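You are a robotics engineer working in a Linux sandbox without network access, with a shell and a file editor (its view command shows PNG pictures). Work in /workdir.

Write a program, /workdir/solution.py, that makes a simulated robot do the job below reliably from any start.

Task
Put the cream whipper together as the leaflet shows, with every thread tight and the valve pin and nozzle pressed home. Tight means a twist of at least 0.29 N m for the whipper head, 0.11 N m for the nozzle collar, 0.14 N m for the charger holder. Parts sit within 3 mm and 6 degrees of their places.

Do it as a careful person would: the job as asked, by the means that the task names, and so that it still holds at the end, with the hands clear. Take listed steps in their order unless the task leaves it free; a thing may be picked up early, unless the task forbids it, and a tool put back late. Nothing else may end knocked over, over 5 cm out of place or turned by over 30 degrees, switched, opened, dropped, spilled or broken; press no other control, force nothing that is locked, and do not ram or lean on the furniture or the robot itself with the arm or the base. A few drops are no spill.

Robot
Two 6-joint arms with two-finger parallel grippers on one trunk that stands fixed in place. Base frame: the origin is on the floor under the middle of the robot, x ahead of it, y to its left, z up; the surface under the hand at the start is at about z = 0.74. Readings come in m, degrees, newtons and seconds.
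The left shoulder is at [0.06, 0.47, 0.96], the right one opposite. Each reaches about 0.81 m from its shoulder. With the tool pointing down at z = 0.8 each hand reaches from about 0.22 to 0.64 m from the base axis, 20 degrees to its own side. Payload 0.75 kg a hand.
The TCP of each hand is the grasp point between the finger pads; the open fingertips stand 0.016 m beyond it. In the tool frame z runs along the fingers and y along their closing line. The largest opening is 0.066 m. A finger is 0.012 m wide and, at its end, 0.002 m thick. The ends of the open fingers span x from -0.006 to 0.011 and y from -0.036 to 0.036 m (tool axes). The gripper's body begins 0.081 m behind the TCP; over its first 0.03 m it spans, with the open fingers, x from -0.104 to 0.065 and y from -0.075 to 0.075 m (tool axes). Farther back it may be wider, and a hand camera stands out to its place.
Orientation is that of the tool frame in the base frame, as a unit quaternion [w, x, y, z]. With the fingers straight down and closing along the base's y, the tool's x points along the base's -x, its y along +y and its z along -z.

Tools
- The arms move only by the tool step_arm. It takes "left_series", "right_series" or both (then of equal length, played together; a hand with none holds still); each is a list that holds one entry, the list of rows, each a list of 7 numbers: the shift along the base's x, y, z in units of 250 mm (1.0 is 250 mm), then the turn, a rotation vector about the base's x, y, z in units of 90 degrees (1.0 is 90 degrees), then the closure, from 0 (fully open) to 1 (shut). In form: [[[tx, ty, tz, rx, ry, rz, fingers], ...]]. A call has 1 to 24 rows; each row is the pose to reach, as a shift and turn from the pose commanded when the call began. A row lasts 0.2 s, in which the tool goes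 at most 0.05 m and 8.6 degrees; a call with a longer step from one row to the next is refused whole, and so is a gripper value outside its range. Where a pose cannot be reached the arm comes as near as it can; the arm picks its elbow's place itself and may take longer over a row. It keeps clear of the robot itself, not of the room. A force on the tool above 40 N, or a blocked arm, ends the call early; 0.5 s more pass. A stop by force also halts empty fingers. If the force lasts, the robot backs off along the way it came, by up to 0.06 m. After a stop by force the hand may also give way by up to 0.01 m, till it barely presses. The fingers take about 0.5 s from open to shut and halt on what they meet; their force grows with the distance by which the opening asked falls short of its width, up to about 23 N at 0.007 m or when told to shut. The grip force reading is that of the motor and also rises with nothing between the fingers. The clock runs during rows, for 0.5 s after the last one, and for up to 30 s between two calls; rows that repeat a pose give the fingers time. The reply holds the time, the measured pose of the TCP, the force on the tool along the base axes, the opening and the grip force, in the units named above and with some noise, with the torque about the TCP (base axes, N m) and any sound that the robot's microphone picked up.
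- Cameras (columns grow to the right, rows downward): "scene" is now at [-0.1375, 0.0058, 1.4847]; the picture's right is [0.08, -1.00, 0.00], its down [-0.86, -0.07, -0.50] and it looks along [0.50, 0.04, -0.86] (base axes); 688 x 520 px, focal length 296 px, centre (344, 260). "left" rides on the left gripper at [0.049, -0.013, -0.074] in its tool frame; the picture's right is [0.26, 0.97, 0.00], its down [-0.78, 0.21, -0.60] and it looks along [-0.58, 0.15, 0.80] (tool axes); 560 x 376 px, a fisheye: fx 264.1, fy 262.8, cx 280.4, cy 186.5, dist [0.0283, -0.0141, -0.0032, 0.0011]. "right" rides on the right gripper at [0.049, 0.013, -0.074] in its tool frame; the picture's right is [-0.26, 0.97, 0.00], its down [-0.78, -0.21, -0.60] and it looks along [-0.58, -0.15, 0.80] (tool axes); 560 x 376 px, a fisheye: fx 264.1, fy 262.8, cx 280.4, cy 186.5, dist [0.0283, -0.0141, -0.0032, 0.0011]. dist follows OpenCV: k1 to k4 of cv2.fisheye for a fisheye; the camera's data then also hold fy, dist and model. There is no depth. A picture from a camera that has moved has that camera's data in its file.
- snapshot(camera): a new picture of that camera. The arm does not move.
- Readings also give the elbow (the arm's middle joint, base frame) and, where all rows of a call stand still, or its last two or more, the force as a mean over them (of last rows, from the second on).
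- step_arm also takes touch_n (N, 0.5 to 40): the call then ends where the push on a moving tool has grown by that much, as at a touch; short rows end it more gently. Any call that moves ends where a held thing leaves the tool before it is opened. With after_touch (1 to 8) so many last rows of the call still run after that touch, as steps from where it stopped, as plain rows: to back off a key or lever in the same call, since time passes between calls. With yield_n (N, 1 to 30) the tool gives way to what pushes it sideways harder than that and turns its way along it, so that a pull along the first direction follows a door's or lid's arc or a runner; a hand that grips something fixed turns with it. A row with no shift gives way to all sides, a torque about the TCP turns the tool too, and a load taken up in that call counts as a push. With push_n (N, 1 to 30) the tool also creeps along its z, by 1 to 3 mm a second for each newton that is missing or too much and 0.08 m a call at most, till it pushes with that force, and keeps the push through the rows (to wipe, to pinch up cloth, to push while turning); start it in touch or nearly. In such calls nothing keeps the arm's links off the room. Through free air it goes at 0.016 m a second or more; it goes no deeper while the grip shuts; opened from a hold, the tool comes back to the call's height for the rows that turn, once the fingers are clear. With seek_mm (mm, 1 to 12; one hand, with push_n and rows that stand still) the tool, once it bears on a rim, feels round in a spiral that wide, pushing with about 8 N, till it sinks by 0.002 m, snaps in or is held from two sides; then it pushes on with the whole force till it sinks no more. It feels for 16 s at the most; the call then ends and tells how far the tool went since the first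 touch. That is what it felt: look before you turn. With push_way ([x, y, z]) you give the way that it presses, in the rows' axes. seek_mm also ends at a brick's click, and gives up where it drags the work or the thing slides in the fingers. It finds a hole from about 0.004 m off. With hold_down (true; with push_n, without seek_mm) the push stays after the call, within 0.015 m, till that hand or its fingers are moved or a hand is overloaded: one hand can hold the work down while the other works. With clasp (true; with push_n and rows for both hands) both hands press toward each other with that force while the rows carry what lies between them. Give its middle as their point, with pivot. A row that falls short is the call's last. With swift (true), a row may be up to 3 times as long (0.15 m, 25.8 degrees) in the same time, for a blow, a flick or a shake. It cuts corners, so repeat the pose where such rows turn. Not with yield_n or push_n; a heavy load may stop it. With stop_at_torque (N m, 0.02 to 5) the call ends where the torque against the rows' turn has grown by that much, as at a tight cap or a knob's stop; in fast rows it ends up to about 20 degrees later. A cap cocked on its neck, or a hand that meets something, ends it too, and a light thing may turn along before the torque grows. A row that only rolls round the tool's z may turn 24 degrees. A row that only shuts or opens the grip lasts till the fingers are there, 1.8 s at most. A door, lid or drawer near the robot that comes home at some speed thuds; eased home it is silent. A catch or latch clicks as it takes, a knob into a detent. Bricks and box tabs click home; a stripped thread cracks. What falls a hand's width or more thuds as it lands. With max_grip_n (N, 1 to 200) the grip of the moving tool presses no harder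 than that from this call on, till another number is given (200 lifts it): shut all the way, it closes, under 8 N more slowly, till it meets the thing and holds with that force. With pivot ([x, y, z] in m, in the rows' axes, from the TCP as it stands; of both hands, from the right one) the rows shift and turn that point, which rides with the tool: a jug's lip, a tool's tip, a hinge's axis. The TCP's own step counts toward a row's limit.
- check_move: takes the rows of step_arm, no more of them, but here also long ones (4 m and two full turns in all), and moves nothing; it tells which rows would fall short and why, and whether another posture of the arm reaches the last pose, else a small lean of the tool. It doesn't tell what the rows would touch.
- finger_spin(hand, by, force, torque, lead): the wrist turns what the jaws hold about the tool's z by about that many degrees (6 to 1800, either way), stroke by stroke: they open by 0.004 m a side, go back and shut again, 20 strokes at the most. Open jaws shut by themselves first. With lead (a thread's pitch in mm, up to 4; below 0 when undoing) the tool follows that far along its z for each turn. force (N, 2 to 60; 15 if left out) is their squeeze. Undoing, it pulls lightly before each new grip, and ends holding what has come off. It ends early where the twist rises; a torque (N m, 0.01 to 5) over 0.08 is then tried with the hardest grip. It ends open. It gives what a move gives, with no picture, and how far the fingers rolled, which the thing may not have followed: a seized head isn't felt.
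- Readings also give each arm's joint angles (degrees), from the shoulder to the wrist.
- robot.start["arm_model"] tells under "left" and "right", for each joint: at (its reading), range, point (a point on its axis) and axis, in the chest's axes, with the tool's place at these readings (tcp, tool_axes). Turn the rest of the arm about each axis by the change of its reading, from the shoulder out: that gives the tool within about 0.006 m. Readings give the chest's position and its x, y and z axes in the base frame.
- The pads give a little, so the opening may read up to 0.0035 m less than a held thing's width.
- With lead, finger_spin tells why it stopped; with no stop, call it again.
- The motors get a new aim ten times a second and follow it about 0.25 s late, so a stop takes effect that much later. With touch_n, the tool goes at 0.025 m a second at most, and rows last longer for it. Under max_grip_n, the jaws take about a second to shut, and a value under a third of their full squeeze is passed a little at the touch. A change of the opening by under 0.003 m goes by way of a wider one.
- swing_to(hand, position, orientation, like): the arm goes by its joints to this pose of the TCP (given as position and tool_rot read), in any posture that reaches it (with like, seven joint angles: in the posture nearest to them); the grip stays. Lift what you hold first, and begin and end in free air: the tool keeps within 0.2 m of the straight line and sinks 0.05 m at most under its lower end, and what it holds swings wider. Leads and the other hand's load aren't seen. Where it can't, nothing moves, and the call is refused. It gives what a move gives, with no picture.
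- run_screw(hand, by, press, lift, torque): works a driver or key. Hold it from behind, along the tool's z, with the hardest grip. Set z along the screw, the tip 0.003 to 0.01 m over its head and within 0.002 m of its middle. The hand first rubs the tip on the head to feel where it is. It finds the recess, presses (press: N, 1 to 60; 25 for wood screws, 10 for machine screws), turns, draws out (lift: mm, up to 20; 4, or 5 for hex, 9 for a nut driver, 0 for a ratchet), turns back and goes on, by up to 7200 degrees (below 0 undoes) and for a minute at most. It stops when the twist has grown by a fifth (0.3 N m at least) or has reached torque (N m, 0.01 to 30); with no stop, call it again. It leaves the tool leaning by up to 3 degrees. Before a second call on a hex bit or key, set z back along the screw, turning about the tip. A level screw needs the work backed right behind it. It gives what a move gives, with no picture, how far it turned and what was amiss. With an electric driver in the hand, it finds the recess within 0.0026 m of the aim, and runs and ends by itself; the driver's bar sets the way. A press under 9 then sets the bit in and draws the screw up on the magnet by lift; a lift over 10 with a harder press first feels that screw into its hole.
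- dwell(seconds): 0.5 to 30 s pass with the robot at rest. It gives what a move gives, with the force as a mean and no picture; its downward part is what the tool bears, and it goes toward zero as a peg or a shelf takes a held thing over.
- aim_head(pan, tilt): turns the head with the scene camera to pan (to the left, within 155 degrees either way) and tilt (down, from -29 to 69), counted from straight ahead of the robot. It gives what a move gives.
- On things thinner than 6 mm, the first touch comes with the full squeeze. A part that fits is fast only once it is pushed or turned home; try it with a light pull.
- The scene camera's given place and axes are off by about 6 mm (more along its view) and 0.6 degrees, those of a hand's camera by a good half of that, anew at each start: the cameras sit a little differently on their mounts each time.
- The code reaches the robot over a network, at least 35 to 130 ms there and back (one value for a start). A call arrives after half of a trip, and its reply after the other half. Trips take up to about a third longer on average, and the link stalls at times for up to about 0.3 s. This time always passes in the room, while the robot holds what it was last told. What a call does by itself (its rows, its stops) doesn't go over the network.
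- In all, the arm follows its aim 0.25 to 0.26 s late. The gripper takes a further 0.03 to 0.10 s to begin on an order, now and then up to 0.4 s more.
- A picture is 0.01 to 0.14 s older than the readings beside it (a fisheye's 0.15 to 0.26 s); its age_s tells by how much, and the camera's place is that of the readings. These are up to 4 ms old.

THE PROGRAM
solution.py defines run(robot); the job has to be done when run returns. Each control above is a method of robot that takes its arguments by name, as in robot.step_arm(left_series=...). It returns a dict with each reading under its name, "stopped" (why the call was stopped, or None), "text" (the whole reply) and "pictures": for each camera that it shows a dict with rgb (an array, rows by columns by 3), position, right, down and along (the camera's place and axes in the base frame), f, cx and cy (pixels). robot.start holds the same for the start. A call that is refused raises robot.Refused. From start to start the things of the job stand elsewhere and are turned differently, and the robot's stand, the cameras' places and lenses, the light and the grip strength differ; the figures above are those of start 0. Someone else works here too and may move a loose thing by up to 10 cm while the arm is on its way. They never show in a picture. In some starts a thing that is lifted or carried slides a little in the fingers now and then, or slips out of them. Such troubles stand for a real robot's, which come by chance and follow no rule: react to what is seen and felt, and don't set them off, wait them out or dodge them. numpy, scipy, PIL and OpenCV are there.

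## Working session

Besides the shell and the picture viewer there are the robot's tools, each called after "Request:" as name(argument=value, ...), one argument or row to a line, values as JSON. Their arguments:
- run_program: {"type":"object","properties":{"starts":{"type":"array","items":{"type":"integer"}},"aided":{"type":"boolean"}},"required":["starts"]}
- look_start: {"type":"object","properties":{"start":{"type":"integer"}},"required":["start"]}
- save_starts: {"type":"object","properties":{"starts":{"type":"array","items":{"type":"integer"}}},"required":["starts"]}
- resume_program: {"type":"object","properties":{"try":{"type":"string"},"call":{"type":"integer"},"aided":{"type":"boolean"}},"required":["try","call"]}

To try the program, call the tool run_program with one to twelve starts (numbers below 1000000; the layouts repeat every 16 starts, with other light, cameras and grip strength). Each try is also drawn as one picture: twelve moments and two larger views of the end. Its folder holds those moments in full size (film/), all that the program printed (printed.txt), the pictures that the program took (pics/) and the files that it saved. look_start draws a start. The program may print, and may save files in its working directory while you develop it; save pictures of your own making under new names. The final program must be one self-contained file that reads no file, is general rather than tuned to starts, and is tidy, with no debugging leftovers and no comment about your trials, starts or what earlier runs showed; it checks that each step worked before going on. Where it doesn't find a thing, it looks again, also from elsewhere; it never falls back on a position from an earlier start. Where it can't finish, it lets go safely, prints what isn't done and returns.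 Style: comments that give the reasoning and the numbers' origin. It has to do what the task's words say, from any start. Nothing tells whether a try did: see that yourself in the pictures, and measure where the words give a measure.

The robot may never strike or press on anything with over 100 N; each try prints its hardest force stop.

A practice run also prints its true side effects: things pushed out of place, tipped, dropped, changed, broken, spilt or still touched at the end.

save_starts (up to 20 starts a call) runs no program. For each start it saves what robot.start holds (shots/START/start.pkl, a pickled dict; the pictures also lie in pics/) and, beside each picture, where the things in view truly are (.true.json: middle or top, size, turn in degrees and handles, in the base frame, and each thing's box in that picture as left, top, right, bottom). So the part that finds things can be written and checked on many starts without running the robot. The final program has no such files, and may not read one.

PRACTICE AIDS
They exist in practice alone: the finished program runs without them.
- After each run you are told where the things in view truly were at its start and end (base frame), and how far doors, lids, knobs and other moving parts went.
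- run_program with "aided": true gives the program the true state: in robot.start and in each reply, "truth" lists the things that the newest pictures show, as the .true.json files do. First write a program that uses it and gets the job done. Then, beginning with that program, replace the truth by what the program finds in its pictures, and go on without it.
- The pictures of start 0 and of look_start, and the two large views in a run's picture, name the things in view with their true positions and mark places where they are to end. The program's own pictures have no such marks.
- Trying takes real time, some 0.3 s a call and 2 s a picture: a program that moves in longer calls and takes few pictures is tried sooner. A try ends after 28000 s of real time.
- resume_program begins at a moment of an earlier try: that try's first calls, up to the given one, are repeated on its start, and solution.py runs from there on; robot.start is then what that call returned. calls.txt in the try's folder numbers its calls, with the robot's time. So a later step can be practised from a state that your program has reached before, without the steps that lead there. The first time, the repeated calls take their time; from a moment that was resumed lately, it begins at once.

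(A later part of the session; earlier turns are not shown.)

```bash
cd /workdir; cat build.sh 2>/dev/null || cat dev/build.sh; ls dev dev/src; wc -l dev/src/*; cat dev/ed.py; cat dev/src/10_kin*
```

```text
#!/bin/sh
# usage: build.sh [probe.py]  (no argument: the final file)
cd /workdir/dev
if [ -n "$1" ]; then cat src/*.py hook.py "$1" > ../solution.py; else cat src/*.py > ../solution.py; fi
python3 -c "compile(open('/workdir/solution.py').read(),'s','exec')"
dev:
a5.py
a6.py
a7.py
an1.py
an2.py
an3.py
an4.py
b1.py
b2.py
b3.py
b4.py
b5.py
b6.py
b7.py
ba.py
ba1.py
ba2.py
base0.py
bound.pkl
build.sh
cam.py
coll.pkl
coll.py
coll2.pkl
d2.py
dbg.py
dry.py
e0.py
e1.py
e10.py
e11.py
e12.py
e13.py
e2.py
e7.py
e8.py
e9.py
ed.py
em.py
f0.py
f1.py
f2.py
fing.pkl
fit0.py
hook.py
kin.py
mem.txt
mont.py
nn.sh
o1.txt
o2.txt
okp.pkl
ov.py
p1.py
p2.py
p3.py
p4.py
p5.py
p6.py
p7.py
rp.py
s1.py
s2.py
s3.py
s4.py
s5.py
s6.py
s7.py
s8.py
sb.json
sb.py
src
src_028
src_ctx3
src_ctx6a
sv.py
t.py
t1.py
truth.pkl
v1.py
v2.py
v3.py

dev/src:
10_kin.py
20_shapes.py
25_picture.py
30_world.py
35_find.py
40_drive.py
50_arm.py
60_hands.py
70_job.py
   168 dev/src/10_kin.py
   205 dev/src/20_shapes.py
   126 dev/src/25_picture.py
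   254 dev/src/30_world.py
   175 dev/src/35_find.py
   149 dev/src/40_drive.py
   223 dev/src/50_arm.py
   361 dev/src/60_hands.py
   433 dev/src/70_job.py
  2094 total
def sub(p,*pairs):
    s=open(p).read()
    for a,b in zip(pairs[::2],pairs[1::2]):
        assert s.count(a)==1,(p,a,s.count(a)); s=s.replace(a,b)
    open(p,'w').write(s)
def span(p,a,b,new):
    s=open(p).read(); i=s.index(a); j=s.index(b,i) if b else len(s); open(p,'w').write(s[:i]+new+s[j:])
from contextlib import suppress
from functools import partial
from itertools import product

import cv2
import numpy as np
from scipy.spatial import ConvexHull
from scipy.spatial.transform import Rotation

MM = 0.001
DEG = np.pi / 180
ROUND = np.arange(-180, 180, 15) * DEG
UP = np.array([0.0, 0.0, 1.0])
DOWN = np.diag([-1.0, 1.0, -1.0])  # fingers straight down, closing along the base's y
HANDS = ("left", "right")


class Trouble(Exception):
    """A step did not work out; whoever catches this looks again and retries, or gives up."""


# ---------------------------------------------------------------------------------------------
# Geometry. A pose is a 4 x 4 matrix; a twist is (rotation vector, shift) about a pose's origin.
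# ---------------------------------------------------------------------------------------------

def rot_y(a):
    return np.array([[np.cos(a), 0, np.sin(a)], [0, 1, 0], [-np.sin(a), 0, np.cos(a)]])


def rot_z(a):
    return np.array([[np.cos(a), -np.sin(a), 0], [np.sin(a), np.cos(a), 0], [0, 0, 1]])


def rot_exp(v):
    return cv2.Rodrigues(np.asarray(v, float))[0]


def rot_log(R):
    return Rotation.from_matrix(R).as_rotvec()


def skew(v):
    return np.array([[0, -v[2], v[1]], [v[2], 0, -v[0]], [-v[1], v[0], 0]])


def unit(v):
    return v / (np.linalg.norm(v, axis=-1, keepdims=True) + 1e-12)


def apart(a, b):
    """The distance in the table's plane."""
    return np.linalg.norm((a - b)[..., :2], axis=-1)


def wrap(a):
    return (a + np.pi) % (2 * np.pi) - np.pi


def pose(p=(0, 0, 0), R=np.eye(3)):
    T = np.eye(4)
    T[:3, :3], T[:3, 3] = R, p
    return T


def inverse(T):
    return pose(-T[:3, :3].T @ T[:3, 3], T[:3, :3].T)


def carry(T, points):
    return np.asarray(points) @ T[:3, :3].T + T[:3, 3]


def shifted(T, d):
    return pose(T[:3, 3] + d, T[:3, :3])


def twisted(T, twist):
    return pose(T[:3, 3] + twist[3:], rot_exp(twist[:3]) @ T[:3, :3])


def twist_between(A, B):
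    return np.r_[rot_log(B[:3, :3] @ A[:3, :3].T), B[:3, 3] - A[:3, 3]]


def turn_onto(a, b):
    """The smallest rotation that takes direction a to direction b."""
    axis = np.cross(a, b)
    return rot_exp(unit(axis) * np.arctan2(np.linalg.norm(axis), a @ b))


def yaw_of(T):
    return np.arctan2(T[1, 0], T[0, 0])


class Chain:
    """One arm's kinematics: base yaw, shoulder, elbow and a roll-pitch-roll wrist."""

    def __init__(self, model, chest):
        real = [0, 1, 3, 4, 5, 6]  # the model's third joint is a dummy
        at = np.array(model["at"])[real] * DEG
        point = np.array(model["point"]) + chest
        self.limits = np.array(model["range"])[real] * DEG
        self.sign = np.sign(model["axis"][0][2])  # the two arms count mirrored
        self.shoulder = point[1]
        upper = point[3] - point[1]
        self.upper = np.linalg.norm(upper)
        self.fore = np.linalg.norm(point[5] - point[3])
        self.hand = np.linalg.norm(np.array(model["tcp"]) + chest - point[5])
        # The elbow sits off the upper arm's line by a fixed angle.
        self.bend = np.arctan2(upper[:2] @ unit(point[5, :2] - point[1, :2]), upper[2]) - at[1]

    def frames(self, q):
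        """The joints' axes, a point on each of them, and the tool's pose."""
        base = rot_z(self.sign * q[0])
        elbow = self.shoulder + (base @ rot_y(q[1] + self.bend))[:, 2] * self.upper
        fore = base @ rot_y(q[1] + q[2])
        wrist = elbow + fore[:, 2] * self.fore
        rolled = fore @ rot_z(self.sign * q[3])
        tool = rolled @ rot_y(q[4]) @ rot_z(self.sign * q[5])
        axes = np.array([self.sign * UP, base[:, 1], base[:, 1], self.sign * fore[:, 2],
                         rolled[:, 1], self.sign * tool[:, 2]])
        points = np.array([self.shoulder, self.shoulder, elbow, wrist, wrist, wrist])
        return axes, points, pose(wrist + tool[:, 2] * self.hand, tool)

    def forward(self, q):
        return self.frames(q)[2]

    def jacobian(self, q):
        axes, points, T = self.frames(q)
        return np.vstack([axes.T, np.cross(axes, T[:3, 3] - points).T])

    def weight(self, q):
        """Gravity's torque on each joint, for upper arm, forearm and hand of 0.8, 0.7, 0.7 kg."""
        axes, points, T = self.frames(q)
        middles = [points[1:3].mean(0), points[2:4].mean(0), points[3] + 0.08 * T[:3, 2]]
        arms = np.cross(np.array(middles) - points[:, None], -9.81 * UP)
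        carried = np.array([[0.8, 0.7, 0.7]] * 2 + [[0, 0.7, 0.7]] + [[0, 0, 0.7]] * 3)
        return np.einsum("jkc,jk,jc->j", arms, carried, axes)

    def solve(self, T):
        """Joint angles for a tool pose (elbow up, forearm rolled least), or None if too far."""
        w = T[:3, 3] - self.hand * T[:3, 2] - self.shoulder
        c = (w @ w - self.upper ** 2 - self.fore ** 2) / (2 * self.upper * self.fore)
        if abs(c) > 1:
            return None
        elbow, heading = np.arccos(c), np.arctan2(w[1], w[0])
        lean = np.arctan2(np.hypot(w[0], w[1]), w[2]) - np.arctan2(
            self.fore * np.sin(elbow), self.upper + self.fore * np.cos(elbow))
        M = (rot_z(heading) @ rot_y(lean + elbow)).T @ T[:3, :3]
        side = 1.0 if M[0, 2] >= 0 else -1.0
        return np.array([self.sign * heading, lean - self.bend, elbow + self.bend,
                         self.sign * np.arctan2(side * M[1, 2], side * M[0, 2]),
                         side * np.arccos(np.clip(M[2, 2], -1, 1)),
                         self.sign * np.arctan2(side * M[2, 1], -side * M[2, 0])])

    def room(self, q):
        """The least angle to a joint's end; a nearly stretched elbow counts as an end."""
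        stretch = (q[2] - self.bend - 12 * DEG) / 2
        return min((q - self.limits[:, 0]).min(), (self.limits[:, 1] - q).min(), stretch)

    def blend(self, q, T):
        """Joint readings come in 0.1 degree and the pose in 0.1 mm: this uses the best of both."""
        weight = 1 / np.r_[[0.08 * DEG] * 3, [0.1 * MM] * 3]
        J = self.jacobian(q) * weight[:, None]
        miss = twist_between(self.forward(q), T) * weight
        return q + np.linalg.solve(J.T @ J + np.eye(6) / (0.1 * DEG) ** 2, J.T @ miss)
```

```bash
cd /workdir; cat dev/src/20_shapes* dev/src/25_picture*
```

```text
# ---------------------------------------------------------------------------------------------
# Shapes, measured in close pictures of the parts. Sizes are in mm; each part stands on z = 0
# the way up that it has in the leaflet.
# ---------------------------------------------------------------------------------------------

def block(x, y, z, rounding=0, R=np.eye(3)):
    """A box to keep clear of, by its spans in mm; `rounding` widens it all round its z."""
    spans = np.array([x, y, z]) * MM
    return pose(R @ spans.mean(1), R), np.ptp(spans, axis=1) / 2, rounding * MM


class Shape:
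    """Turned solids about upright axes, plus straight edges.

    A solid is (x, y, profile). The profile runs from the foot up the outside and down the
    inside, as (radius, height, shows): `shows` has "c" if the circle there makes a good edge in
    a picture, and "s" if the side from there to the next point makes a good silhouette.
    A line is (from, to, facing): it only shows from the side that `facing` points to.
    """

    def __init__(self, colour, solids=(), lines=(), blocks=()):
        self.colour, self.blocks, self.bulges = colour, list(blocks), list(blocks)
        self.circles, self.sides, walls = [], [], [np.zeros((0, 6))]
        for x, y, profile in solids:
            for (r0, z0, shows), (r1, z1, _) in zip(profile, profile[1:] + profile[:1]):
                wall = np.array([x, y, r0, z0, r1, z1 + 1e-3 * (z0 == z1)]) * MM
                if r0 or r1:
                    walls.append(wall[None])
                if "c" in shows:
                    self.circles.append(wall[:4])
                if "s" in shows:
                    self.sides.append(wall)
                if z1 > z0 and r0:
                    self.blocks.append(block((x, x), (y, y), (z0, z1), max(r0, r1)))
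        self.walls = np.vstack(walls)
        self.lines = [(np.array(a) * MM, np.array(b) * MM, np.array(n)) for a, b, n in lines]
        ring = np.arange(16) * np.pi / 8
        self.hull = np.array([(x + r * np.cos(a), y + r * np.sin(a), z)
                              for x, y, r, z in self.walls[:, :4] for a in ring]
                             + [end for line in self.lines for end in line[:2]])
        self.height = self.hull[:, 2].max()
        self.radius = max((r for _, _, r, _ in self.circles), default=0)
        self.middle = UP * self.height / 2
        self.core = Shape(colour, solids[:1]) if len(solids) > 1 else self

    def stays(self, R):
        """Whether it can stay turned by R: a slim part does not stand on a narrow top."""
        top = np.hypot(*self.hull[self.hull[:, 2] > self.height - MM, :2].T).max()
        return R[2, 2] > -0.5 or top > 0.2 * self.height

    def resting(self, spot, R):
        """The pose, turned by R, in which it rests on the point `spot` with its middle over it."""
        return pose(spot - (R @ self.middle) * [1, 1, 0] - UP * (self.hull @ R[2]).min(), R)

    def outline(self, eye, step):
        """Points on the edges seen from `eye`, about `step` apart, and the edges' directions."""
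        points, tangents = [], []

        def straight(a, b):
            n = int(np.clip(np.linalg.norm(b - a) / step, 2, 20))
            points.append(a + np.outer((np.arange(n) + 1) / (n + 1), b - a))
            tangents.append(np.tile(unit(b - a), (n, 1)))

        for x, y, r, z in self.circles:
            a = np.linspace(0, 2 * np.pi, int(np.clip(2 * np.pi * r / step, 8, 40)), endpoint=False)
            points.append(np.c_[x + r * np.cos(a), y + r * np.sin(a), z + 0 * a])
            tangents.append(np.c_[-np.sin(a), np.cos(a), 0 * a])
        for x, y, r0, z0, r1, z1 in self.sides:
            # A cone's silhouettes lie where the line of sight grazes it.
            graze = (r0 + (r1 - r0) * (eye[2] - z0) / (z1 - z0)) / np.hypot(eye[0] - x, eye[1] - y)
            for turn in (-1, 1) if abs(graze) < 0.95 else ():
                a = np.arctan2(eye[1] - y, eye[0] - x) + turn * np.arccos(graze)
                straight(*(np.array([x + r * np.cos(a), y + r * np.sin(a), z])
                           for r, z in ((r0, z0), (r1, z1))))
        for a, b, facing in self.lines:
            if (eye - a) @ facing >= 0:
                straight(a, b)
        return np.vstack(points), np.vstack(tangents)

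    def hides(self, points, eye):
        """Which points lie behind one of the solids' walls, as seen from `eye`."""
        x, y, r0, z0, r1, z1 = self.walls.T
        far = np.linalg.norm(eye - points, axis=1, keepdims=True)
        dx, dy, dz = ((eye - points) / far).T[..., None]
        px, py, pz = points[:, :1] - x, points[:, 1:2] - y, points[:, 2:]
        slope = (r1 - r0) / (z1 - z0)
        r = r0 + slope * (pz - z0)
        a = dx * dx + dy * dy - (slope * dz) ** 2 + 1e-12
        b = px * dx + py * dy - r * slope * dz
        square = b * b - a * (px * px + py * py - r * r)
        hidden = np.zeros(len(points), bool)
        for root in (-1, 1):
            t = (root * np.sqrt(np.maximum(square, 0)) - b) / a
            along = (pz + t * dz - z0) / (z1 - z0)
            hidden |= ((square > 0) & (t > MM) & (t < far) & (along >= 0) & (along <= 1)).any(1)
        return hidden


def visible_edges(shown, hiding, eye, focal):
    """The edges, some 4 pixels apart, of (shape, pose) pairs that other such pairs don't hide."""
    points, tangents = [], []
    for shape, T in shown:
        own = carry(inverse(T), eye)
        at, along = shape.outline(own, 4 * np.linalg.norm(own - shape.middle) / focal)
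        points.append(carry(T, at))
        tangents.append(along @ T[:3, :3].T)
    points, tangents = np.vstack(points), np.vstack(tangents)
    for shape, T in hiding:
        into = inverse(T)
        seen = ~shape.hides(carry(into, points), carry(into, eye))
        points, tangents = points[seen], tangents[seen]
    return points, tangents


def tray_lines():
    """A side's foot bounds the blue where its wall faces the camera, else its top does."""
    lines = []
    for turn, (foot, top, half) in enumerate([(133.9, 135, 83), (94.6, 95, 123)] * 2):
        R = rot_z(turn * np.pi / 2)
        for out, z, way in ((foot, 0, 1), (top, 12.2, -1)):
            lines.append((R @ [out, -half, z], R @ [out, half, z], way * R[:, 0]))
    return lines


def loop_lines(*corners):
    return [(a, b, (0, 0, 0)) for a, b in zip(corners, corners[1:] + corners[:1])]


def finger_shape(width):
    """Both fingers' outlines in the tool's frame: the far edge, the tip and the back."""
    lines = []
    for side in (-1, 1):
        for a, b, facing in (((-2.9, 0.1, 14), (-24.1, 6.0, -45), -side),
                             ((7, 0, 16.5), (-2, 0, 16.5), -side),
                             ((8.45, 3.45, 13), (14.1, 15.4, -15), 0)):
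            a, b = ((x, side * (width / MM / 2 + y), z) for x, y, z in (a, b))
            lines.append((a, b, (0, facing, 0)))
    return Shape(None, lines=lines)


# What one finger covers in its camera's picture, as two convex lumps: blade and knuckle.
# The second number counts outward from the pad.
FINGER_LUMPS = [np.array(lump) * MM for lump in (
    [(-2.5, 0, 16.5), (8, 0, 16.5), (8, 2.5, 16.5), (-2.5, 2.5, 16.5), (-32, 8, -67),
     (16, 4, -25), (16, 20, -25), (-32, 30, -67), (16, 8, -67), (16, 30, -67)],
    [(x, y, z) for x, z in ((14, -24), (22, -28), (26, -36), (26, -46), (14, -67), (0, -40))
     for y in (4 - (z + 24) / 10, 22 - (z + 24) / 2.5)])]


def lever_lines():
    """The head's lever, a wedge. A top edge shows well only with the head's top behind it."""
    def corner(side, y, z):
        return 7 * side, y, z
    lines = [(corner(-1, y, z), corner(1, y, z), facing) for y, z, facing in (
        (14, 36.4, (0, 1, 0)), (14, 31.3, (0, -1, 0)), (35.6, 39.8, (0, -1, 1)))]
    for side in (-1, 1):
        lines += [(corner(side, 14, 36.4), corner(side, 35.6, 39.8), (-side, 0, 0)),
                  (corner(side, 14, 31.3), corner(side, 25.8, 31.3), (side, 0, 0)),
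                  (corner(side, 25.8, 31.3), corner(side, 36.5, 38.8), (side, 0, 0))]
    return lines


TRAY_HALF, TRAY_FLOOR = np.array([135, 95]) * MM, 4 * MM
OUTLET, INLET = -14, 16  # along the head's x; its lever points along its y

SHAPES = {
    "tray": Shape("blue", lines=tray_lines(), blocks=[
        *(block((-133, 133), (y, y), (0, 12), 2) for y in (-93, 93)),
        *(block((x, x), (-93, 93), (0, 12), 2) for x in (-133, 133)),
        # A socket and a peg, 5 mm off the middle one way or the other as the tray is turned.
        *(block((-5, 5), (y, y), (0, 18), 9) for y in (-50, 50))]),
    "leaflet": Shape(None, lines=loop_lines((-209.7, -95.8, 5), (209.7, -95.8, 5),
                                            (209.7, 54, 265), (-209.7, 54, 265)), blocks=[
        block((-210, 210), (-96, 97), (0, 10)),
        block((-210, 210), (-86, -30), (-44, 258), 0, rot_exp([-30 * DEG, 0, 0]))]),
    "bottle": Shape(None, [(0, 0, [
        (0, 0, ""), (32.2, 0, "c"), (33, 1, "s"), (33, 124.5, "c"), (30.9, 129.5, "c"),
        (23.5, 129.5, "s"), (23.5, 151.3, "c"), (21.9, 151.3, "c"), (21.9, 100, ""), (0, 100, "")])]),
    "gasket": Shape("red", [(0, 0, [
        (25.3, 0, "c"), (29.7, 0, "c"), (29.7, 7.4, "c"), (25.3, 7.4, "c")])]),
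    "sieve": Shape(None, [(0, 0, [
        (0, 0, ""), (19.2, 0, "c"), (20, 1, "s"), (20, 23.3, ""), (23.2, 23.3, "cs"),
        (23.3, 31.3, "c"), (17.6, 31.3, "c"), (17.6, 3, ""), (0, 3, "")])]),
    "head": Shape(None, [
        (0, 0, [(0, 0, ""), (30, 0, "cs"), (30, 29.4, "c"), (27.4, 31.3, "c"), (0, 31.3, "")]),
        (OUTLET, 0, [(0, 31.3, ""), (8.1, 31.3, "cs"), (8, 41.2, ""), (7.7, 41.7, "c"),
                     (5.5, 41.7, "c"), (5.5, 31.3, "")]),
        (INLET, 0, [(0, 31.3, ""), (5.9, 31.3, "cs"), (5.9, 43.5, ""), (4.8, 44.4, "c"),
                    (0, 44.4, "")])],
        lever_lines(), [block((-7, 7), (14, 36.5), (31, 40))]),
    "pin": Shape("brass", [(0, 0, [
        (0, 0, ""), (3.6, 0, "c"), (4.6, 1, "s"), (4.6, 9.8, ""), (6, 9.8, "cs"), (6, 21.1, "c"),
        (5.4, 22, "c"), (0, 22, "")])]),
    "collar": Shape("black", [(0, 0, [
        (0, 0, ""), (12, 0, "cs"), (12, 27.6, "c"), (6, 27.6, "s"), (6, 37.6, ""), (4.7, 38.5, "c"),
        (0, 38.5, "")])]),
    "nozzle": Shape("red", [(0, 0, [
        (0, 0, ""), (9.2, 0, "cs"), (9.2, 12.6, "s"), (6.9, 29.5, "c"), (4.7, 29.5, "c"),
        (4.7, 5, ""), (0, 5, "")])]),
    "holder": Shape(None, [(0, 0, [
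        (0, 0, ""), (12.5, 0, "cs"), (12.4, 78, ""), (6.9, 85.8, "c"), (0, 85.8, "")])]),
}
PARTS = ("bottle", "gasket", "sieve", "head", "pin", "collar", "nozzle", "holder")


# ---------------------------------------------------------------------------------------------
# Pictures.
# ---------------------------------------------------------------------------------------------

class Picture:
    """One picture with its lens, its colours sorted into classes and its edges."""

    BINS = 12  # edge directions are told apart in steps of 15 degrees

    def __init__(self, camera, data):
        self.camera = camera
        self.focal = np.array([data["f"], data.get("fy", data["f"])])
        self.centre = np.array([data["cx"], data["cy"]])
        self.fisheye = data["dist"] if data.get("model") == "fisheye" else None
        left, _, right = np.linalg.svd(np.array([data[k] for k in ("right", "down", "along")]).T)
        self.pose = pose(data["position"], left @ right)
        rgb = np.asarray(data["rgb"], np.float32)
        self.size = np.array(rgb.shape[1::-1])
        # The lens blurs in linear light, so only there does an edge keep its place.
        self.light = cv2.GaussianBlur((rgb / 255) ** 2.2, (0, 0), 0.5)
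        soft = cv2.GaussianBlur(rgb, (0, 0), 0.8)
        self.colours = self.sort_colours(soft)
        # A coloured part's edges lie within 3 pixels of its colour; steel takes on any.
        self.tints = {name: cv2.dilate(np.uint8(mask), np.ones((7, 7))) > 0
                      for name, mask in [*self.colours.items(), (None, soft[..., 0] >= 0)]}
        # Edges must stand out of the grain, which the median slope of the picture measures.
        dx, dy = cv2.Sobel(soft, cv2.CV_32F, 1, 0), cv2.Sobel(soft, cv2.CV_32F, 0, 1)
        self.grain = np.median(np.hypot(dx, dy).max(2)[soft.mean(2) > 40])
        self.edges = self.edge_distances(soft, 6 + 1.5 * self.grain)
        self.clear = np.ones(rgb.shape[:2], np.uint8)  # 0 where the robot is in the way
        if self.fisheye is not None:
            v, u = np.indices(rgb.shape[:2])
            self.clear[np.hypot(u - self.centre[0], v - self.centre[1]) > 1.06 * self.focal[0]] = 0

    @staticmethod
    def sort_colours(soft):
        """Red, brass, blue and black pixels. Most of the room is grey, which sets the white.

        Brass that mirrors the blue tray looks green.
        """
        level = np.log(soft + 8)
        grey = level.mean(2)
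        red, blue = (level[..., k] - level[..., 1] for k in (0, 2))
        lit = (grey > np.log(60)) & (grey < np.log(230))
        red, blue = red - np.median(red[lit]), blue - np.median(blue[lit])
        around = cv2.morphologyEx(grey, cv2.MORPH_CLOSE, np.ones((61, 61)))
        return {"red": (red > 0.3) & (red > -2 * blue),
                "brass": np.where(red > 0, (blue < -0.2) & (red < -2 * blue), (blue < 0) & (red < -0.2)),
                "blue": (blue > 0.2) & (red < -0.15),
                "black": (grey < around - 0.45) & (grey < np.log(85)) & (blue < 0.3) & (red < 0.2)}

    def edge_distances(self, soft, least):
        """For each direction, the distance to the nearest edge that runs so, in quarter pixels."""
        dx, dy = cv2.Sobel(soft, cv2.CV_32F, 1, 0), cv2.Sobel(soft, cv2.CV_32F, 0, 1)
        edge = cv2.Canny(dx.astype(np.int16), dy.astype(np.int16), least, 1.8 * least,
                         L2gradient=True) > 0
        twice = np.arctan2(np.atleast_3d(2 * dx * dy).sum(2), np.atleast_3d(dx * dx - dy * dy).sum(2))
        layers = (np.uint8(~edge | (np.cos(twice - 2 * np.pi * k / self.BINS) < np.cos(40 * DEG)))
                  for k in range(self.BINS))
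        return np.array([np.uint8(4 * cv2.distanceTransform(layer, cv2.DIST_L2, 5).clip(0, 63) + 0.5)
                         for layer in layers])

    def pixels(self, points):
        X = (points - self.pose[:3, 3]) @ self.pose[:3, :3]
        if self.fisheye is None:
            return X[..., :2] / np.maximum(X[..., 2:], MM) * self.focal + self.centre
        r = np.hypot(X[..., :1], X[..., 1:2]) + 1e-12
        angle = np.minimum(np.arctan2(r, X[..., 2:]), 1.7)
        bent = angle * np.polyval([*self.fisheye[::-1], 1], angle * angle)
        return X[..., :2] * (bent / r) * self.focal + self.centre

    def slopes(self, points):
        """The points' pixels, and how these change as the points shift."""
        uv = self.pixels(points + np.eye(4, 3)[:, None] * 1e-6)
        return uv[3], np.moveaxis(uv[:3] - uv[3], 0, -1) / 1e-6

    def normals(self, points, tangents):
        t = unit(self.pixels(points + 0.1 * MM * tangents) - self.pixels(points))
        return np.stack([t[..., 1], -t[..., 0]], -1)

    def at(self, layer, uv, *first):
        """A layer's values at these pixels; off the picture, those of its border."""
        u, v = np.moveaxis(np.clip(uv + 0.5, 0, self.size - 1).astype(int), -1, 0)
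        return layer[(*first, v, u)]

    def shows(self, uv, clear):
        return ((uv > 3) & (uv < self.size - 4)).all(-1) & (self.at(clear, uv) > 0)

    def direction(self, normals):
        turn = np.arctan2(normals[..., 1], normals[..., 0]) / np.pi
        return np.round(turn * self.BINS).astype(int) % self.BINS

    def gaps(self, edges, uv, normals):
        return self.at(edges, uv, self.direction(normals)) / 4

    def cover(self, clear, points, margin):
        """Blanks what the convex lump round these points covers, and `margin` pixels more."""
        # The outline is convex on a flat film; a fisheye then bends its sides.
        eye = self.pose[:3, 3]
        toward = turn_onto(UP, unit(points.mean(0) - eye))
        X = (points - eye) @ toward
        X = X / np.maximum(X[:, 2:], MM)
        rim = X[ConvexHull(X[:, :2]).vertices]
        rim = np.linspace(unit(rim), unit(np.roll(rim, -1, 0)), 8, axis=1).reshape(-1, 3)
        if toward[:, 2] @ self.pose[:3, 2] > 0:
            rim = np.clip(self.pixels(eye + rim @ toward.T), -3000, 3000).round().astype(np.int32)
            cv2.fillPoly(clear, [rim], 0)
            cv2.polylines(clear, [rim], True, 0, 2 * margin)

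    def snap(self, layer, uv, normals, reach):
        """How far along each normal the likeliest edge lies, and whether there is one."""
        steps = np.arange(-reach - 1, reach + 1.1, 0.5)
        line = np.float32(uv[:, None] + steps[:, None] * normals[:, None])
        light = np.atleast_3d(cv2.remap(layer, line, None, cv2.INTER_CUBIC,
                                        borderMode=cv2.BORDER_REPLICATE))
        slope = np.linalg.norm(light[:, 2:] - light[:, :-2], axis=2)
        level = 255 * np.maximum(light, 0) ** (1 / 2.2)
        contrast = abs(level[:, 3:-1] - level[:, 1:-3]).max(2)
        before, here, after, steps = slope[:, :-2], slope[:, 1:-1], slope[:, 2:], steps[2:-2]
        peak = (here > before) & (here >= after) & (contrast > 0.8 + self.grain / 5)
        worth = peak * np.sqrt(contrast) * np.exp(-(steps / reach) ** 2)
        best = np.arange(len(uv)), worth.argmax(1)
        bend = np.minimum(before - 2 * here + after, -1e-9)[best]
        return steps[best[1]] + 0.25 * (before - after)[best] / bend, worth[best] > 0
```

```bash
cd /workdir; cat dev/src/30_world*
```

```text
# ---------------------------------------------------------------------------------------------
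# What is where. One Kalman filter holds the things' poses together with the robot's own errors
# (joint offsets, camera mounts), so every picture of a known shape also calibrates the arm.
# ---------------------------------------------------------------------------------------------

def spread(tilt=0.0, yaw=0.0, flat=0.0, z=0.0):
    """A twist's standard deviations from degrees and mm."""
    return np.array([tilt * DEG, tilt * DEG, yaw * DEG, flat * MM, flat * MM, z * MM])


TABLE_Z = 0.74
FITS = 0.55  # a thing is seen when this share of its edges is found
PRIORS = {
    "joints": np.array([2, 2, 2, 3, 3, 4]) * DEG,  # the task: 2 to 6 degrees at the fingers
    "flex": spread(0.15, 0.15, 1.0, 1.0),  # what joint offsets do not explain; it fades with travel
    "camera": spread(0.3, 0.3, 3, 3),  # the task: half of the scene camera's error
    "scene": spread(0.6, 0.6, 6, 8),
    "table": spread(z=4),
}


class World:
    def __init__(self, link):
        self.link = link
        self.random = np.random.default_rng(0)
        names = [hand + " " + kind for hand in HANDS for kind in ("joints", "flex", "camera")]
        names += ["scene", "table", *SHAPES]
        self.slot = {name: slice(6 * k, 6 * k + 6) for k, name in enumerate(names)}
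        self.x = np.zeros(6 * len(names))
        self.cov = np.diag(np.concatenate(
            [PRIORS.get(name.split()[-1], np.zeros(6)) for name in names]) ** 2)
        # Each frame is a twist in x away from `base`, its pose in its parent's frame.
        self.base, self.parent = {"table": pose(UP * TABLE_Z)}, {"table": None}
        self.missed = set()  # the parts that a close look did not find where they were thought to be
        self.unseen = 0  # while parts are being looked for, the arms stay above this height
        self.last = {hand: link.drives[hand].q for hand in HANDS}
        for hand in HANDS:
            given = Picture(hand, link.robot.start["pictures"][hand]).pose
            self.base[hand + " camera"] = inverse(self.pose(hand)) @ given
            self.parent[hand + " camera"] = hand

    # -- frames ---------------------------------------------------------------------------------

    def frame(self, name):
        """A frame's pose, and the Jacobian of its twist by the state."""
        J = np.zeros((6, len(self.x)))
        if name is None:
            return np.eye(4), J
        if name in HANDS:
            drive, joints, flex = self.link.drives[name], *(
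                self.slot[name + kind] for kind in (" joints", " flex"))
            q = drive.q + self.x[joints]
            J[:, joints], J[:, flex] = drive.chain.jacobian(q), np.eye(6)
            return twisted(drive.chain.forward(q), self.x[flex]), J
        above, J = self.frame(self.parent[name])
        T = above @ self.local(name)
        J[3:] -= skew(T[:3, 3] - above[:3, 3]) @ J[:3]
        J[:, self.slot[name]] += np.kron(np.eye(2), above[:3, :3])
        return T, J

    def pose(self, name):
        return self.frame(name)[0]

    def local(self, name):
        return twisted(self.base[name], self.x[self.slot[name]])

    def things(self):
        return [name for name in SHAPES if name in self.parent]

    def rides_on(self, name, other):
        return name == other or (self.parent.get(name) and self.rides_on(self.parent[name], other))

    def lowest(self, name):
        """The thing that stands on the table and bears this one."""
        return name if self.parent[name] not in SHAPES else self.lowest(self.parent[name])

    def riders(self, name):
        """The thing itself and all that it bears."""
        return [other for other in self.things() if self.rides_on(other, name)]

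    def hull(self, name):
        """Points round a thing and all that it bears, in its own frame."""
        return np.vstack([carry(T, shape.hull) for shape, T in self.group(self.riders(name), name)])

    def ground(self, spots):
        """The height over the table of what a thing would stand on there: the table or the tray."""
        inside = abs(carry(inverse(self.local("tray")), spots)[..., :2]) < TRAY_HALF
        return TRAY_FLOOR * inside.all(-1)

    def put(self, name, parent, local, doubt):
        """Sets a frame anew, forgetting what was known of it."""
        slot = self.slot[name]
        self.parent[name], self.base[name], self.x[slot] = parent, local, 0
        self.cov[slot], self.cov[:, slot] = 0, 0
        self.loosen(name, doubt)

    def stand(self, name, P, doubt):
        """Enters a thing as resting on the table in about this pose, give or take `doubt` mm."""
        shape, upright = SHAPES[name], P[2, 2] > 0.9
        spot = carry(P, shape.middle) * [1, 1, 0]
        P = shape.resting(spot + UP * self.ground(spot), rot_z(yaw_of(P)) if upright else P[:3, :3])
        self.put(name, "table", P, spread(0, 4, doubt, 0) if upright else spread(5, 8, doubt, 1.5))

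    def loosen(self, name, doubt, about=None):
        """Adds doubt; its turns are about the frame's origin, or a point in the parent's frame."""
        root = np.diag(doubt)
        if about is not None:
            root[3:] -= skew(self.local(name)[:3, 3] - about) @ root[:3]
        self.cov[self.slot[name], self.slot[name]] += root @ root.T

    def hand_over(self, name, parent):
        """Lets a thing ride on another frame from now on, where it is."""
        (T, J), (above, K) = self.frame(name), self.frame(parent)
        K[3:] -= skew(T[:3, 3] - above[:3, 3]) @ K[:3]
        F = np.eye(len(self.x))
        F[self.slot[name]] = np.kron(np.eye(2), above[:3, :3].T) @ (J - K)
        self.cov = F @ self.cov @ F.T
        self.parent[name], self.base[name] = parent, inverse(above) @ T
        self.x[self.slot[name]] = 0

    def fade(self):
        """After travel, the error that an arm had at its last place no longer holds."""
        for hand, drive in self.link.drives.items():
            keep = np.exp(-np.linalg.norm(drive.q - self.last[hand]) / (60 * DEG))
            slot = self.slot[hand + " flex"]
            self.x[slot] *= keep
            self.cov[slot] *= keep
            self.cov[:, slot] *= keep
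            self.loosen(hand + " flex", PRIORS["flex"] * np.sqrt(1 - keep ** 2))
            self.last[hand] = drive.q

    # -- matching shapes to pictures --------------------------------------------------------------

    def aim(self, picture):
        """Gives the picture its camera's present pose; returns that pose's Jacobian."""
        picture.pose, J = self.frame("scene" if picture.camera == "scene"
                                     else picture.camera + " camera")
        return J

    def group(self, names, frame):
        """These things as (shape, pose in that frame) pairs."""
        into = inverse(self.pose(frame))
        return [(SHAPES[name], into @ self.pose(name)) for name in names]

    def outline(self, picture, name):
        """The edges that nothing known hides, of a thing or a hand's fingers, in its own frame."""
        if name in HANDS:
            shape, hiding = finger_shape(self.link.drives[name].width), []
        else:
            shape, hiding = SHAPES[name], self.group(self.things(), name)
        eye = carry(inverse(self.pose(name)), picture.pose[:3, 3])
        return visible_edges([(shape, pose())], hiding, eye, picture.focal[0])

    def project(self, picture, name, points, tangents):
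        """Pixels and normals of a thing's points, and the pixels' Jacobian by the state."""
        K = self.aim(picture)
        T, J = self.frame(name)
        points = carry(T, points)
        uv, slope = picture.slopes(points)
        own, camera = (np.concatenate([np.cross((points - origin[:3, 3])[:, None], slope), slope], -1)
                       for origin in (T, picture.pose))
        return uv, picture.normals(points, tangents @ T[:3, :3].T), own @ J - camera @ K

    def guess(self, picture, edges, uv, normals, moves):
        """The best-matching state in standard deviations from the mean, by narrowing samples."""
        _, size, ways = np.linalg.svd(moves.reshape(-1, moves.shape[-1]), full_matrices=False)
        size = size[:6] / np.sqrt(len(uv))
        ways = ways[:6][size > 0.6]
        if not len(ways):
            return np.zeros(moves.shape[-1])
        size, moves = size[:len(ways)], moves @ ways.T
        best, blur = np.zeros((1, len(ways))), 1.5 * size[0]
        while blur > 0.5:
            noise = self.random.normal(size=(1200, len(ways))) * np.minimum(1.5, blur / size)
            tried = np.vstack([best, best[np.arange(1200) % len(best)] + noise])
            at = uv + np.einsum("pck,hk->hpc", moves, tried)
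            near = np.exp(-(picture.gaps(edges, at, normals) / max(1.3, blur / 4)) ** 2)
            score = np.where(picture.shows(at, picture.clear), near, 0.3).mean(1)
            best = tried[np.argsort(0.012 * (tried ** 2).sum(1) - score)[:12]]
            blur /= 2.5
        return best[0] @ ways

    def fit(self, picture, name):
        """Matches one thing (or a hand's fingers) and updates the state if it fits.

        Returns the share of its edges that were found, or 0 if too little of it is in view.
        """
        self.aim(picture)
        points, tangents = self.outline(picture, name)
        uv, normals, J = self.project(picture, name, points, tangents)
        if picture.shows(uv, picture.clear).sum() < max(10, 0.3 * len(uv)):
            return 0
        edges, passes = picture.edges, [(picture.light, reach) for reach in (3, 2, 2)]
        if name == "tray":
            # The rim has several edges side by side; only the outer one bounds the blue.
            blue = cv2.GaussianBlur(np.float32(picture.colours["blue"]), (0, 0), 1.2)
            edges, passes[:1] = picture.edge_distances(255 * blue, 100), [(blue, 12), (blue, 4)]
        variance, ways = np.linalg.eigh(self.cov)
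        root = ways * np.sqrt(np.maximum(variance, 0))
        start, h = self.x, self.guess(picture, edges, uv, normals, J @ root)
        # A point is good to 0.4 pixel, and the shapes to 0.25 mm.
        far = np.linalg.norm(carry(self.pose(name), points) - picture.pose[:3, 3], axis=1)
        doubt = np.hypot(0.4, 0.25 * MM * picture.focal[0] / far)
        for layer, reach in passes:
            self.x = start + root @ h
            uv, normals, J = self.project(picture, name, points, tangents)
            shown = picture.shows(uv, picture.clear)
            gap, found = picture.snap(layer, uv, normals, reach)
            A = np.einsum("pc,pck->pk", normals, J) @ root
            wanted = np.where(found, gap, 0) + A @ h
            for _ in range(4):
                weight = (shown & found) / (doubt ** 2 + (wanted - A @ h) ** 2)
                information = np.eye(len(h)) + A.T @ (A * weight[:, None])
                h = np.linalg.solve(information, A.T @ (weight * wanted))
        hits = shown & found & (abs(wanted - A @ h) < 0.3 + doubt)
        if name in PARTS:
            hits &= picture.at(picture.tints[SHAPES[name].colour], uv)
        share = hits.sum() / max(shown.sum(), 10) * (h @ h < 36)
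        if share >= FITS:
            self.x, self.cov = start + root @ h, root @ np.linalg.solve(information, root.T)
        else:
            self.x = start
        self.aim(picture)
        return share

    def choose(self, picture, name, poses, enter, least=FITS):
        """Matches a thing, entered in each of these poses. Keeps the best if it fits; tells whether."""
        x, cov = self.x, self.cov
        outcomes = [(least, x, cov, self.base[name])]
        for local in poses:
            self.x, self.cov = x.copy(), cov.copy()
            enter(local)
            outcomes.append((self.fit(picture, name), self.x, self.cov, self.base[name]))
        share, self.x, self.cov, self.base[name] = max(outcomes, key=lambda outcome: outcome[0])
        return share > least

    def prepare(self, picture):
        """Calibrates a hand's camera on its own fingers, then blanks the fingers."""
        self.fade()
        hand = picture.camera
        if hand == "scene":
            if "scene" not in self.base or not np.allclose(self.base["scene"], picture.pose, atol=0.002):
                self.put("scene", None, picture.pose, PRIORS["scene"])
        elif self.link.drives[hand].closure == 0:
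            self.fit(picture, hand)
        self.aim(picture)
        if hand != "scene":
            half = self.link.drives[hand].width / 2
            for side in (-1, 1):
                for lump in FINGER_LUMPS:
                    lump = (lump + [0, half, 0]) * [1, side, 1]
                    picture.cover(picture.clear, carry(self.pose(hand), lump), 3)
```

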